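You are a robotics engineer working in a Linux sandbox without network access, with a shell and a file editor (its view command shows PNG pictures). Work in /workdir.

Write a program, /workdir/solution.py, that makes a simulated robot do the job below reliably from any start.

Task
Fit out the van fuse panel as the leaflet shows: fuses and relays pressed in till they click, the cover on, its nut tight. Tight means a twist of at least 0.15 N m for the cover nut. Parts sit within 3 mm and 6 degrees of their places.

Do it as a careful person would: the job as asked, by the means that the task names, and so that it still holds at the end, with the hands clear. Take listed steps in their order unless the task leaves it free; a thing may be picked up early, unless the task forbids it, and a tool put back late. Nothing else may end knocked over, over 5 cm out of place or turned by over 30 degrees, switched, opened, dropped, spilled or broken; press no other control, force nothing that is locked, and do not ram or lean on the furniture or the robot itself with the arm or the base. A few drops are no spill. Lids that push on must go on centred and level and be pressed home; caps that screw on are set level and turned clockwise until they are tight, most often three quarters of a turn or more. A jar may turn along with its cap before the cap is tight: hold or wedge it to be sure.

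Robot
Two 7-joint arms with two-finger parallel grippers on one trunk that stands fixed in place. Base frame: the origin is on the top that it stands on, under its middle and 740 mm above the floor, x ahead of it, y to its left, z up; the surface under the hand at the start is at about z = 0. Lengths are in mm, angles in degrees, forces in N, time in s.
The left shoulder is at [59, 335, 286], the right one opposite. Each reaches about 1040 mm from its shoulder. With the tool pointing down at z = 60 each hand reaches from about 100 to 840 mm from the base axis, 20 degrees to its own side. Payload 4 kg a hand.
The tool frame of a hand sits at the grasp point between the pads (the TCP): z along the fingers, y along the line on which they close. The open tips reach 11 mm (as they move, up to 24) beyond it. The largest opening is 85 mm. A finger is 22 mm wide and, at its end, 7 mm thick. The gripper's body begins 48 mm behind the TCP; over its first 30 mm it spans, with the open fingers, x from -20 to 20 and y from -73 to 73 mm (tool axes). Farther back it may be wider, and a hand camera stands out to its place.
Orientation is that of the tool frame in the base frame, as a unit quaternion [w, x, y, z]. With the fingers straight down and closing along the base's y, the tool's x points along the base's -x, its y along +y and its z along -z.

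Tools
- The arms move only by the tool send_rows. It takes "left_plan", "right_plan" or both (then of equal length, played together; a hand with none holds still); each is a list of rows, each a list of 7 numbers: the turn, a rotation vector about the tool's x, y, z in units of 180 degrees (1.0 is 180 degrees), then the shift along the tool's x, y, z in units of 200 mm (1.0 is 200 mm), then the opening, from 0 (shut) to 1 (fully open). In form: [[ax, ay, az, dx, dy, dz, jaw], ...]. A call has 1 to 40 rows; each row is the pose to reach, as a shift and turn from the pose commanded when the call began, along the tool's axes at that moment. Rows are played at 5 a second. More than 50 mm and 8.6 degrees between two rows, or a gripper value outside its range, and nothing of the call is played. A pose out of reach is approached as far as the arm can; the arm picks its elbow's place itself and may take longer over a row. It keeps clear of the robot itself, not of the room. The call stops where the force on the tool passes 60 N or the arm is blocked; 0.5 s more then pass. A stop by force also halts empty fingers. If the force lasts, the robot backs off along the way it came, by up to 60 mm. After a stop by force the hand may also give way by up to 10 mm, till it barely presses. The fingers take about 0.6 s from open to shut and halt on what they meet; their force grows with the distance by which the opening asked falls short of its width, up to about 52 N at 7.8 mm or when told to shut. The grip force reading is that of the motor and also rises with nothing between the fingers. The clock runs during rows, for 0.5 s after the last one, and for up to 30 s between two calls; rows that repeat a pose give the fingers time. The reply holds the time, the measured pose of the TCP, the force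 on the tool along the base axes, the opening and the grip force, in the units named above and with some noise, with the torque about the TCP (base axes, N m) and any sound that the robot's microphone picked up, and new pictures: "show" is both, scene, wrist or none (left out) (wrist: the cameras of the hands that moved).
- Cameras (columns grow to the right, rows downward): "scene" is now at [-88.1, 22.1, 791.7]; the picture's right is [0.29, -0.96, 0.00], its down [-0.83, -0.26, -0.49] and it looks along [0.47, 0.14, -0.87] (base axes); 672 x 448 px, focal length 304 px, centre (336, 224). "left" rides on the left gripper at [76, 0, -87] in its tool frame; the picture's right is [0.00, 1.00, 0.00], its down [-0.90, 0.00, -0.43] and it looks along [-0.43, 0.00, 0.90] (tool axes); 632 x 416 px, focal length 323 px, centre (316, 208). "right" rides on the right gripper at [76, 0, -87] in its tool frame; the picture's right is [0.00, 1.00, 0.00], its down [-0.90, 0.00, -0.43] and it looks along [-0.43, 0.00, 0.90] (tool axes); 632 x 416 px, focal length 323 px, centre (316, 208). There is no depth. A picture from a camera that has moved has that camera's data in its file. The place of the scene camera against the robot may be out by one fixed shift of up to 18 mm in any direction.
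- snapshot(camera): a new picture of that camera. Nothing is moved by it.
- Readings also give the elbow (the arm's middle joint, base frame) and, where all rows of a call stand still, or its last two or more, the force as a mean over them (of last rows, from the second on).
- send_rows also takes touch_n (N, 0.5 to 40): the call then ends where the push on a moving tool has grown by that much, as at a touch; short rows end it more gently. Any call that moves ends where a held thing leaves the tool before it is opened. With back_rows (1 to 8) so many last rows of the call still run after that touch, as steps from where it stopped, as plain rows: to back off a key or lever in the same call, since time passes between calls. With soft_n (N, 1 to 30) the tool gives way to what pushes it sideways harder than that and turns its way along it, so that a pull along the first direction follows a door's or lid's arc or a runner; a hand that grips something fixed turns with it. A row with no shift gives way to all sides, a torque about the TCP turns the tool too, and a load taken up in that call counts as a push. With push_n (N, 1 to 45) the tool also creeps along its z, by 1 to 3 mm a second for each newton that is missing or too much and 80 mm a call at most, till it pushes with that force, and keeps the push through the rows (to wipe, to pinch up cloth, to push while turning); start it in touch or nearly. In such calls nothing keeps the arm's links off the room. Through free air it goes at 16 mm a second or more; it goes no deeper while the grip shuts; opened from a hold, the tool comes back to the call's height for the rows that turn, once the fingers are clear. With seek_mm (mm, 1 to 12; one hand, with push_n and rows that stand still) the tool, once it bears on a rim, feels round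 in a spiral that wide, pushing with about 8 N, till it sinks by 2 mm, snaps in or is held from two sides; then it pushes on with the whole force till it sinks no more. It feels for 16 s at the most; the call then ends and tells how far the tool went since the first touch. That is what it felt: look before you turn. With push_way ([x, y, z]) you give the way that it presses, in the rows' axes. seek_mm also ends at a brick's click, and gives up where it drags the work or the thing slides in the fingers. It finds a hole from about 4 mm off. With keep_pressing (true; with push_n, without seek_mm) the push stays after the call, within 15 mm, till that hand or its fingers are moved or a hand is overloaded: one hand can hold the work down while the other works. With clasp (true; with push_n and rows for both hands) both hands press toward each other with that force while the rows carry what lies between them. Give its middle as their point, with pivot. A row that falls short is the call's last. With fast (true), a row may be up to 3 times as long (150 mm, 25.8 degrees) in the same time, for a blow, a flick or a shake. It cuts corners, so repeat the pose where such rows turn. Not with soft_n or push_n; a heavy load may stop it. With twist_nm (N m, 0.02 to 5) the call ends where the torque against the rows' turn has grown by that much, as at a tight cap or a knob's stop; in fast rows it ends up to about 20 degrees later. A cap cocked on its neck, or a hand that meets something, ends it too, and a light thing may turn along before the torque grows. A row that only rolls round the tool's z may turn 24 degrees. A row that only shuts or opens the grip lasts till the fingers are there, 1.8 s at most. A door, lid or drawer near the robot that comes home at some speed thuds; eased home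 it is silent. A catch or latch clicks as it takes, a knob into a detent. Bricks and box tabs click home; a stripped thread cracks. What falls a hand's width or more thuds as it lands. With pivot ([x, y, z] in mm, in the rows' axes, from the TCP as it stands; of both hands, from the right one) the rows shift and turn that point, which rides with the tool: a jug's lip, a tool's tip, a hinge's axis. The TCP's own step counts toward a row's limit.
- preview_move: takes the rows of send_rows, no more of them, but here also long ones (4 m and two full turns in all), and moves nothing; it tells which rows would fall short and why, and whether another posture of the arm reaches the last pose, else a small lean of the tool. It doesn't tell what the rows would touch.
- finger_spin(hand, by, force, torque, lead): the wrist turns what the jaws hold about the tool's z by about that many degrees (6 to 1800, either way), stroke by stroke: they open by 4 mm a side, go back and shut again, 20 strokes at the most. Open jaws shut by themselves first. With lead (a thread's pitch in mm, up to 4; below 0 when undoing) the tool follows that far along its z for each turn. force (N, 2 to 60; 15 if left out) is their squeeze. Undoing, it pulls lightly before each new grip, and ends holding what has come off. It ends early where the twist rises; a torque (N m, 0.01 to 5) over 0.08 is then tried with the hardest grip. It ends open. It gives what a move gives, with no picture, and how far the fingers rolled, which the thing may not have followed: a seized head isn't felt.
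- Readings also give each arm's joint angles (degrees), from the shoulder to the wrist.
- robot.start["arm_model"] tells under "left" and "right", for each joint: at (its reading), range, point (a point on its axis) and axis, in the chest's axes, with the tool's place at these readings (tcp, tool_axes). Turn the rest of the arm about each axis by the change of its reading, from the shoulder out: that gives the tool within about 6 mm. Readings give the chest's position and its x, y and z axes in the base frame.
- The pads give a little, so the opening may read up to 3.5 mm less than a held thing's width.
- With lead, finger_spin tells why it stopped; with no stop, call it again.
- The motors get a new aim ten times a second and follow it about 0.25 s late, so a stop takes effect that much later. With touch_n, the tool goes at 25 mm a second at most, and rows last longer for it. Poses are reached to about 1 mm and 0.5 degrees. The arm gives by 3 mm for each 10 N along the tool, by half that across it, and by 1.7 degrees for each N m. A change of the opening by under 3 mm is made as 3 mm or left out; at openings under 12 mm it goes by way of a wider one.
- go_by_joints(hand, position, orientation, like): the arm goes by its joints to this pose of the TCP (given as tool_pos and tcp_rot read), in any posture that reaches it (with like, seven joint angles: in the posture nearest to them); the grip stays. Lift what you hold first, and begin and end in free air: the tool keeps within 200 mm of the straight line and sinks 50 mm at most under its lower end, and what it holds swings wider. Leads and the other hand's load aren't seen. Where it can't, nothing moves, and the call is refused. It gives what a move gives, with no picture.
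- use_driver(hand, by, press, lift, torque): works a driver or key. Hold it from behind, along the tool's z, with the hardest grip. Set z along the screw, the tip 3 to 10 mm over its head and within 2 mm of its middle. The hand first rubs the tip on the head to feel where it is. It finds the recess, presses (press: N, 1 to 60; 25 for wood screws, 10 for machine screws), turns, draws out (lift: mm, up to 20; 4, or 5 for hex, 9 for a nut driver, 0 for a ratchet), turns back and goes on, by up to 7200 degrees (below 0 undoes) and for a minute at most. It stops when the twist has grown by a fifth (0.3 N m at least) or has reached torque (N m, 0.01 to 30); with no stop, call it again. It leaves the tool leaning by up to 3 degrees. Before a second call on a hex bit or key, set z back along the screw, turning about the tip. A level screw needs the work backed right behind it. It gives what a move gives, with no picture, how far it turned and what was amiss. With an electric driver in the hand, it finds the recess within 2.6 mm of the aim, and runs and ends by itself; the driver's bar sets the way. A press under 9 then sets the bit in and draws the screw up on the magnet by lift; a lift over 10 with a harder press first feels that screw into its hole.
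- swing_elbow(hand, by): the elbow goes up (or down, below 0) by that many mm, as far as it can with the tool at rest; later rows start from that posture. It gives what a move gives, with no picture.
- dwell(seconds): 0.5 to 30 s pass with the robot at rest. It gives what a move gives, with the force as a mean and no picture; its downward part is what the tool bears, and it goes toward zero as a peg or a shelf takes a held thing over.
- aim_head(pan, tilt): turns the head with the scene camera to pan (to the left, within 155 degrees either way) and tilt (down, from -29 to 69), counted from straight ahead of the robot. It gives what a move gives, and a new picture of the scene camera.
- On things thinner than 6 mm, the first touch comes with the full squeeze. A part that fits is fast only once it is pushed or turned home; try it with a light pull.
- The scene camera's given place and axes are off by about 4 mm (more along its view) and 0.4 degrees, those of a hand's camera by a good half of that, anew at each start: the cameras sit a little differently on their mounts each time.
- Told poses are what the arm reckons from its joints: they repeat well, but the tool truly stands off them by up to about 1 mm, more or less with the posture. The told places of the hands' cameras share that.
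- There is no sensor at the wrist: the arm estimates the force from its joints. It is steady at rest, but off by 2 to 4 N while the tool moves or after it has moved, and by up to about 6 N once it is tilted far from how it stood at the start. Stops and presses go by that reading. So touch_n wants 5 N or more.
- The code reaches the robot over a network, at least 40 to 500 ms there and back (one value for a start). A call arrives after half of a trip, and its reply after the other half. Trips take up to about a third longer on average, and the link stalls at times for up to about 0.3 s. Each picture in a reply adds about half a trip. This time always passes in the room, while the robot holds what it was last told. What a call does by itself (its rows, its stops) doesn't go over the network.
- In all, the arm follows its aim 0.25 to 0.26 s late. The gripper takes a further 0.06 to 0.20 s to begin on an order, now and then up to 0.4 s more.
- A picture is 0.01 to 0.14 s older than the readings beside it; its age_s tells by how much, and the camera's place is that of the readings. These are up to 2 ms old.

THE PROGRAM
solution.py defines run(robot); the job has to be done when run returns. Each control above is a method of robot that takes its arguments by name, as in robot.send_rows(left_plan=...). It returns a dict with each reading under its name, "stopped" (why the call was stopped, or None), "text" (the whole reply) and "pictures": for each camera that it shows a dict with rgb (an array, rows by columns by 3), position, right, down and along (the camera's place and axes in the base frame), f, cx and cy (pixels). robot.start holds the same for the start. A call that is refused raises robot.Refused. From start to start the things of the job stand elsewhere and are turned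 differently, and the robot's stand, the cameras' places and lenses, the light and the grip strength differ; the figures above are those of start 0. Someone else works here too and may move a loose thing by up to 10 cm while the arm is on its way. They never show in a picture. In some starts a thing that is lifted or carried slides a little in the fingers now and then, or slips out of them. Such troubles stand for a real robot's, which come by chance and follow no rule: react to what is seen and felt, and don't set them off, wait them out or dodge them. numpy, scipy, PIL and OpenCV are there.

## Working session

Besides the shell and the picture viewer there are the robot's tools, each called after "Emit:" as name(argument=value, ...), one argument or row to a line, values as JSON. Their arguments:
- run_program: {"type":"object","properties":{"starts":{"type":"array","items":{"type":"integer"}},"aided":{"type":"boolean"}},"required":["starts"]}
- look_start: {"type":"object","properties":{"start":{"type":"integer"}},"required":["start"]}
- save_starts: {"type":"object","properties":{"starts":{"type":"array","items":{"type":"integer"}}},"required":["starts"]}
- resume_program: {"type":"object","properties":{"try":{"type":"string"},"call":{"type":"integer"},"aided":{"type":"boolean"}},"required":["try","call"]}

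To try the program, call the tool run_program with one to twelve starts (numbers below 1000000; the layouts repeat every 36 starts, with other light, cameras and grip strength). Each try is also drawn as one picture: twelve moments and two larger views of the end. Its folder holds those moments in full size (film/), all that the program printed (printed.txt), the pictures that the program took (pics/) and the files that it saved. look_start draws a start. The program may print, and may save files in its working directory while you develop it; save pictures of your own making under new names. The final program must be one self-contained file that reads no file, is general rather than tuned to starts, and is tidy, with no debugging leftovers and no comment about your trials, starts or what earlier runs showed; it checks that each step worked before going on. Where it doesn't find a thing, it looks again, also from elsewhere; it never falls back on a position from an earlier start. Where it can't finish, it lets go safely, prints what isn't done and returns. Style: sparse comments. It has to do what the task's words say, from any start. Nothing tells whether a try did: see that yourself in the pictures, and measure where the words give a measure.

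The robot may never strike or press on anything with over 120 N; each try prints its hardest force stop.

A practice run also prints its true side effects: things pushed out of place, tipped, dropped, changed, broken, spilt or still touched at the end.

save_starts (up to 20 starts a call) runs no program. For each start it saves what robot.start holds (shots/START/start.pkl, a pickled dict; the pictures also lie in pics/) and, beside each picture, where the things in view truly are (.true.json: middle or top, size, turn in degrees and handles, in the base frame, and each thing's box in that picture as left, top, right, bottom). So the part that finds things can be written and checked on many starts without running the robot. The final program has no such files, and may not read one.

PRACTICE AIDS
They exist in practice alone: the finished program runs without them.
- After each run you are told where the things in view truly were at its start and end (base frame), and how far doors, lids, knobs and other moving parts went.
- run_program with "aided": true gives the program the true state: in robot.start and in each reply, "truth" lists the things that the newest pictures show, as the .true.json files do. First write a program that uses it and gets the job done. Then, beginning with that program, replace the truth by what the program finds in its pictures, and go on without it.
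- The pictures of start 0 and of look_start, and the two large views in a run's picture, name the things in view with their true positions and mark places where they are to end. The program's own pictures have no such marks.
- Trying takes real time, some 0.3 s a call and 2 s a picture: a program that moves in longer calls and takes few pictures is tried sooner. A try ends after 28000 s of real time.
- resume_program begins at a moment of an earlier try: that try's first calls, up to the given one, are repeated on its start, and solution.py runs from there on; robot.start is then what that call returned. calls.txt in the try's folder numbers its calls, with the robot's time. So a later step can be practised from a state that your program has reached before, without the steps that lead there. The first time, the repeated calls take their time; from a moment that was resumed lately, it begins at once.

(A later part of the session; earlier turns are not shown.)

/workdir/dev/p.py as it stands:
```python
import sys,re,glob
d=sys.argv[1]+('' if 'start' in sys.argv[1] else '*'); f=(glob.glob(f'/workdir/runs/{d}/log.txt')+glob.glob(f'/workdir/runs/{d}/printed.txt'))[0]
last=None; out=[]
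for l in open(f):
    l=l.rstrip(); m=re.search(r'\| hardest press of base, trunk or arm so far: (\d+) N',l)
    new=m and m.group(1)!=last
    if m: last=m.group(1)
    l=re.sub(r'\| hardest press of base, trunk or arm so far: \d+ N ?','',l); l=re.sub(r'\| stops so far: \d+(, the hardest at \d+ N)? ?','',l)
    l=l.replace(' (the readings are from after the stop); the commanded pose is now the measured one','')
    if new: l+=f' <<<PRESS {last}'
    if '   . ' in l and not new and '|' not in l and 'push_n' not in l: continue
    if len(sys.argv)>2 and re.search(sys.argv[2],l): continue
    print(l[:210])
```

```bash
cd /workdir/dev; for s in 24 30 3; do echo "== $s"; python3 p.py 042_start$s 'park|panel_in|look_at|fix|finger_spin|studied False|\]        [a-z ]+\[[^]]*\] up \[[^]]*\] sharp [0-9.]+ fit [0-9.]+ (d|no)|push_n|touch$' | awk '/FIT/{f=1} f' | sed -E 's/ +/ /g' | cut -c1-170; done
```

```text
== 24
[19 65s] === FIT cover 0
[21 68s] grasp cover right cost 1 tilt 0 open 70 sharp 0.96 fit 0.83 up [0. 0. 1.] [243.01 125.58 0. ] d [0.01 0.58 0. ] yaw -0.3
[25 77s] width 56.2
[25 77s] TRICKED
[25 77s] hand_over right
[56 123s] width 56.2
[56 123s] PUT_DOWN left
the right arm can't get out of the way; trying again
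[56 123s] PUT_DOWN left
[74 185s] STUDY cover [299.82 79.92 1.03]
[80 206s] cover [299.8 79.66 36. ] up [ 0. 0. -1.] sharp 1.19 fit 0.84 studied True d [-0.2 -0.34 36. ] yaw 0.1
[80 206s] truth [([300.0, 80.0, 18.0], 180)]
[82 223s] grasp cover left cost 30 tilt 0 open 70 sharp 1.19 fit 0.84 up [ 0. 0. -1.] [299.8 79.66 36. ] d [-0.2 -0.34 36. ] yaw 0.1
[86 232s] width 56.2
[86 232s] hand_over left
[99 256s] width 56.2
[99 256s] PUT_DOWN right
[107 274s] STUDY cover [239.63 39.94 2.02]
[146 324s] cover [239.45 40.09 0. ] up [-0. 0. 1.] sharp 1.05 fit 0.75 studied True d [-0.55 0.09 0. ] yaw 0.2
[146 324s] truth [([240.0, 40.0, 18.0], 0)]
[148 336s] grasp cover left cost 17 tilt 15 open 70 sharp 1.05 fit 0.75 up [-0. 0. 1.] [239.45 40.09 0. ] d [-0.55 0.09 0. ] yaw 0.2
[152 345s] width 56.2
[152 345s] insert left
[158 360s] enter True 0.1076076562490158 [([244.0, 322.0, 144.0], 0)]
[161 366s] done
[161 366s] === FIT nut 0
[163 371s] grasp nut left cost 11 tilt 15 open 39 sharp 1.59 fit 0.93 up [0. 0. 1.] [490.67 365.95 7. ] d [-0.33 -0.05 0. ] yaw -2.5
[167 384s] width 24.4
[167 384s] FOOLED
[167 384s] hand_over left
[169 388s] REFUSED go_by_joints was refused: it found no way there; nothing moved {'position': array([357. , 119.8, 252.7]), 'like': array([-25.4, 102.3, -80.9, 77.8, -8.
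[170 390s] REFUSED go_by_joints was refused: it found no way there; nothing moved {'position': array([357. , 119.8, 252.7]), 'like': array([-25.4, 102.3, -80.9, 77.8, -8.
[172 394s] POSTURE from [ -46.3 60.1 -85.2 122.5 81.7 73.7 -103.1] to [-25.37 102.26 -80.93 77.81 -8.33 98.97 -80.92] at [-14.8 80.4 -41.3 78.5 -33.2 111.4 -49.5]
the left arm took another posture; trying again
[172 394s] hand_over left
[182 417s] width 24.4
[182 417s] insert right
[183 423s] REFUSED go_by_joints was refused: it found no way there; nothing moved {'position': array([246.8, 180.1, 576.7]), 'like': array([ 72.1, 6.6, -30.8, 91.1, 77.7,
[187 438s] gauge right SLID [2.59 0. 1.88] [0. 0. 0.] w 24.4 | true shift [ 1.04 0.42 -0.39] down [-0. 0. 1.]
[191 448s] enter False -4.468540855999919 [([244.0, 323.0, 155.0], 180)]
the nut didn't go home; trying again
[192 451s] hand_over right
[194 459s] gauge right SLID [-1.98 -0. -1.36] [ 0. 0. -0.] w 24.4 | true shift [-2.19 0.26 -2.14] down [ 1. 0. -0.09]
[201 475s] width 24.4
[201 475s] insert left
[208 491s] enter True 0.7492410846207349 [([243.0, 322.0, 154.0], 0)]
[211 496s] done
[211 496s] tighten
The panel is fitted out.
== 30
[27 67s] === FIT cover 0
[29 76s] grasp cover right cost 0 tilt 0 open 70 sharp 0.97 fit 0.83 up [0. 0. 1.] [ 434.59 -283.34 0. ] d [-1.41 -0.34 0. ] yaw 0.8
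[33 85s] width 56.5
[33 85s] TRICKED
[33 85s] hand_over right
[37 93s] gauge right w 56.5 | true shift [0.43 0.53 4.26] down [ 1. 0.02 -0.09]
[44 111s] width 56.5
[44 111s] PUT_DOWN left
[45 114s] REFUSED go_by_joints was refused: it found no way there; nothing moved {'position': array([401.9, -93.5, 456.3]), 'like': array([ 1.7, -3.8, -44.6, 116.9, -102.
[54 137s] STUDY cover [440.11 -59.91 1.72]
[62 165s] cover [440.28 -59.4 36. ] up [-0. 0. -1.] sharp 1.20 fit 0.94 studied True d [ 0.28 -0.4 36. ] yaw 0.1
[62 165s] truth [([440.0, -59.0, 18.0], 180)]
[64 182s] grasp cover left cost 32 tilt 0 open 70 sharp 1.20 fit 0.94 up [-0. 0. -1.] [440.28 -59.4 36. ] d [ 0.28 -0.4 36. ] yaw 0.1
[68 192s] width 56.5
[68 192s] hand_over left
[78 213s] width 56.5
[78 213s] PUT_DOWN right
[85 229s] STUDY cover [ 420.16 -140.04 1.57]
[93 255s] cover [ 420.54 -141.58 0. ] up [ 0. -0. 1.] sharp 1.06 fit 0.66 studied True d [ 0.54 -0.58 0. ] yaw 0.3
[93 255s] truth [([420.0, -141.0, 18.0], 0)]
[95 269s] grasp cover right cost 0 tilt 0 open 70 sharp 1.06 fit 0.66 up [ 0. -0. 1.] [ 420.54 -141.58 0. ] d [ 0.54 -0.58 0. ] yaw 0.3
[99 278s] width 56.5
[99 278s] insert right
[105 293s] enter True 0.09245555927019211 [([245.0, -150.0, 144.0], 0)]
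[108 299s] done
[108 299s] === FIT nut 0
[110 303s] STUDY nut [159.38 42.16 7. ]
[117 329s] nut [159.23 42.47 7. ] up [ 0. -0. 1.] sharp 1.73 fit 0.77 studied True d [-0.77 -0.53 0. ] yaw -22.6
[117 329s] truth [([160.0, 43.0, 7.0], 0)]
[119 334s] grasp nut right cost 1 tilt 0 open 38 sharp 1.73 fit 0.77 up [ 0. -0. 1.] [159.23 42.47 7. ] d [-0.77 -0.53 0. ] yaw -22.6
[123 344s] width 24.5
[123 344s] FOOLED
[123 344s] hand_over right
[132 368s] width 24.5
[132 368s] insert left
[140 386s] enter False -4.6982149533427275 [([245.0, -150.0, 157.0], 180)]
the nut didn't go home; trying again
[141 389s] hand_over left
[146 405s] gauge left w 24.5 | true shift [ 0.17 -0.3 -2.63] down [ 1. 0. -0.09]
[152 419s] width 24.5
[152 419s] insert right
[154 425s] gauge right w 24.5 | true shift [-0.22 0.29 2.51] down [-0. -0. 1.]
[158 434s] enter True -1.1982149533427275 [([246.0, -150.0, 153.0], 0)]
[161 439s] done
[161 439s] tighten
The panel is fitted out.
== 3
[23 88s] === FIT cover 0
[25 94s] grasp cover right cost 20 tilt 0 open 70 sharp 0.99 fit 0.83 up [0. 0. 1.] [ 335.98 -214.24 0. ] d [-0.02 -0.24 0. ] yaw -0.4
the cover wasn't where the fingers went; trying again
[32 109s] grasp cover right cost 13 tilt 15 open 70 sharp 1.02 fit 0.80 up [0. 0. 1.] [ 355.84 -311.04 0. ] d [-0.16 -0.04 0. ] yaw -0.1
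[36 118s] width 56.4
[36 118s] TRICKED
[36 118s] hand_over right
[36 118s] REFUSED go_by_joints was refused: it found no way there; nothing moved {'position': array([439.9, 104.4, 260.5]), 'like': array([-18.7, 91.4, -62.7, 109.4, -83.
[37 124s] REFUSED go_by_joints was refused: it found no way there; nothing moved {'position': array([439.9, 104.4, 260.5]), 'like': array([-18.7, 91.4, -62.7, 109.4, -83.
[38 126s] REFUSED go_by_joints was refused: it found no way there; nothing moved {'position': array([439.9, 104.4, 260.5]), 'like': array([-18.7, 91.4, -62.7, 109.4, -83.
[48 144s] width 56.4
[48 144s] PUT_DOWN left
[60 168s] STUDY cover [ 379.86 -140.4 1.47]
[62 171s] cover [ 380.35 -139.15 36. ] up [ 0. 0. -1.] sharp 1.02 fit 1.00 studied True no truth
[62 171s] truth []
[64 178s] grasp cover left cost 33 tilt 0 open 70 sharp 1.02 fit 1.00 up [ 0. 0. -1.] [ 380.35 -139.15 36. ] no truth
[68 188s] width 56.4
[68 188s] hand_over left
[80 210s] width 56.4
[80 210s] PUT_DOWN right
[89 234s] STUDY cover [ 380.58 -200. 1.53]
[102 266s] cover [ 380.73 -200.03 0. ] up [ 0. -0. 1.] sharp 1.06 fit 0.78 studied True d [ 0.73 -0.03 0. ] yaw 0.0
[102 266s] truth [([380.0, -200.0, 18.0], 0)]
[104 278s] grasp cover left cost 1 tilt 0 open 70 sharp 1.06 fit 0.78 up [ 0. -0. 1.] [ 380.73 -200.03 0. ] d [ 0.73 -0.03 0. ] yaw 0.0
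[108 287s] width 56.4
[108 287s] insert left
[113 298s] enter True 0.3200022252403585 [([195.0, -51.0, 144.0], 0)]
[116 304s] done
[116 304s] === FIT nut 0
[124 322s] grasp nut right cost 1 tilt 0 open 38 sharp 1.61 fit 0.68 up [0. 0. 1.] [226.69 183.06 7. ] d [-0.31 1.06 0. ] yaw 59.5
[128 334s] width 24.0
[128 334s] FOOLED
[128 334s] hand_over right
[130 348s] . go_by_joints right {} p [337.9 52.3 222.6] F [-0.4 0.5 -1.1] w 24.0 | the right wrist leant on something, up to 34 N | stopped (right hand): the arm was bloc
[130 348s] BUMP right from [-24.6 29.4 -62. 111.3 14.6 56.8 117.4] to [-22.51 95.61 -62.03 109.27 -72.11 29.03 -5.86] at [ 20. 56.8 -24.2 62.9 -25. 100.2 -61.2] (np.float
[131 350s] . go_by_joints right {} p [342. 34.2 218.8] F [-1.2 0.6 0.7] w 24.0 | the right forearm leant on something, up to 24 N | stopped (right hand): the arm was bloc
[131 350s] BUMP right from [ 20. 56.8 -24.2 62.9 -25. 100.2 -61.2] to [-24.7 29.37 -61.91 111.47 14.39 56.51 117.95] at [ 22.5 56.7 -23.4 59.5 -19.1 104.4 -58.6] (np.floa
[132 360s] . go_by_joints right {} p [227.2 183.3 105.7] F [ 1.4 0.5 -0.1] w 24.0 | the right forearm leant on something, up to 5 N 
[132 360s] BUMP right from [ 22.5 56.7 -23.4 59.5 -19.1 104.4 -58.6] to [ 45. 54.5 -53.5 81.4 45.2 67.1 134.7] at [ 44.7 54.4 -53.6 81.7 45.3 66.8 134.7] (np.float64(0.60
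something is in the right arm's way; trying again
[132 360s] hand_over right
[136 372s] gauge right SLID [-1.93 -0. -1.42] [-0. 0. -0.] w 24.0 | true shift [ 0.73 -0.04 -0.52] down [ 0.98 -0.18 -0.08]
[145 396s] width 24.0
[145 396s] insert left
[149 404s] gauge left SLID [2.92 0. 2.11] [0. 0. 0.] w 24.0 | true shift [-0.35 0.42 0.01] down [-0. 0. 1.]
[155 420s] enter False -7.5809990906712414 [([195.0, -50.0, 155.0], 179)]
the nut didn't go home; trying again
[156 423s] hand_over left
[160 432s] gauge left SLID [-2.32 0. -1.57] [-0. 0. 0.] w 24.0 | true shift [-2.62 -0.36 -2.34] down [ 1. -0. -0.09]
[166 448s] width 24.0
[166 448s] insert right
[175 470s] enter True 0.2281333930686884 [([197.0, -51.0, 155.0], 0)]
[178 475s] done
[178 475s] tighten
The panel is fitted out.
```

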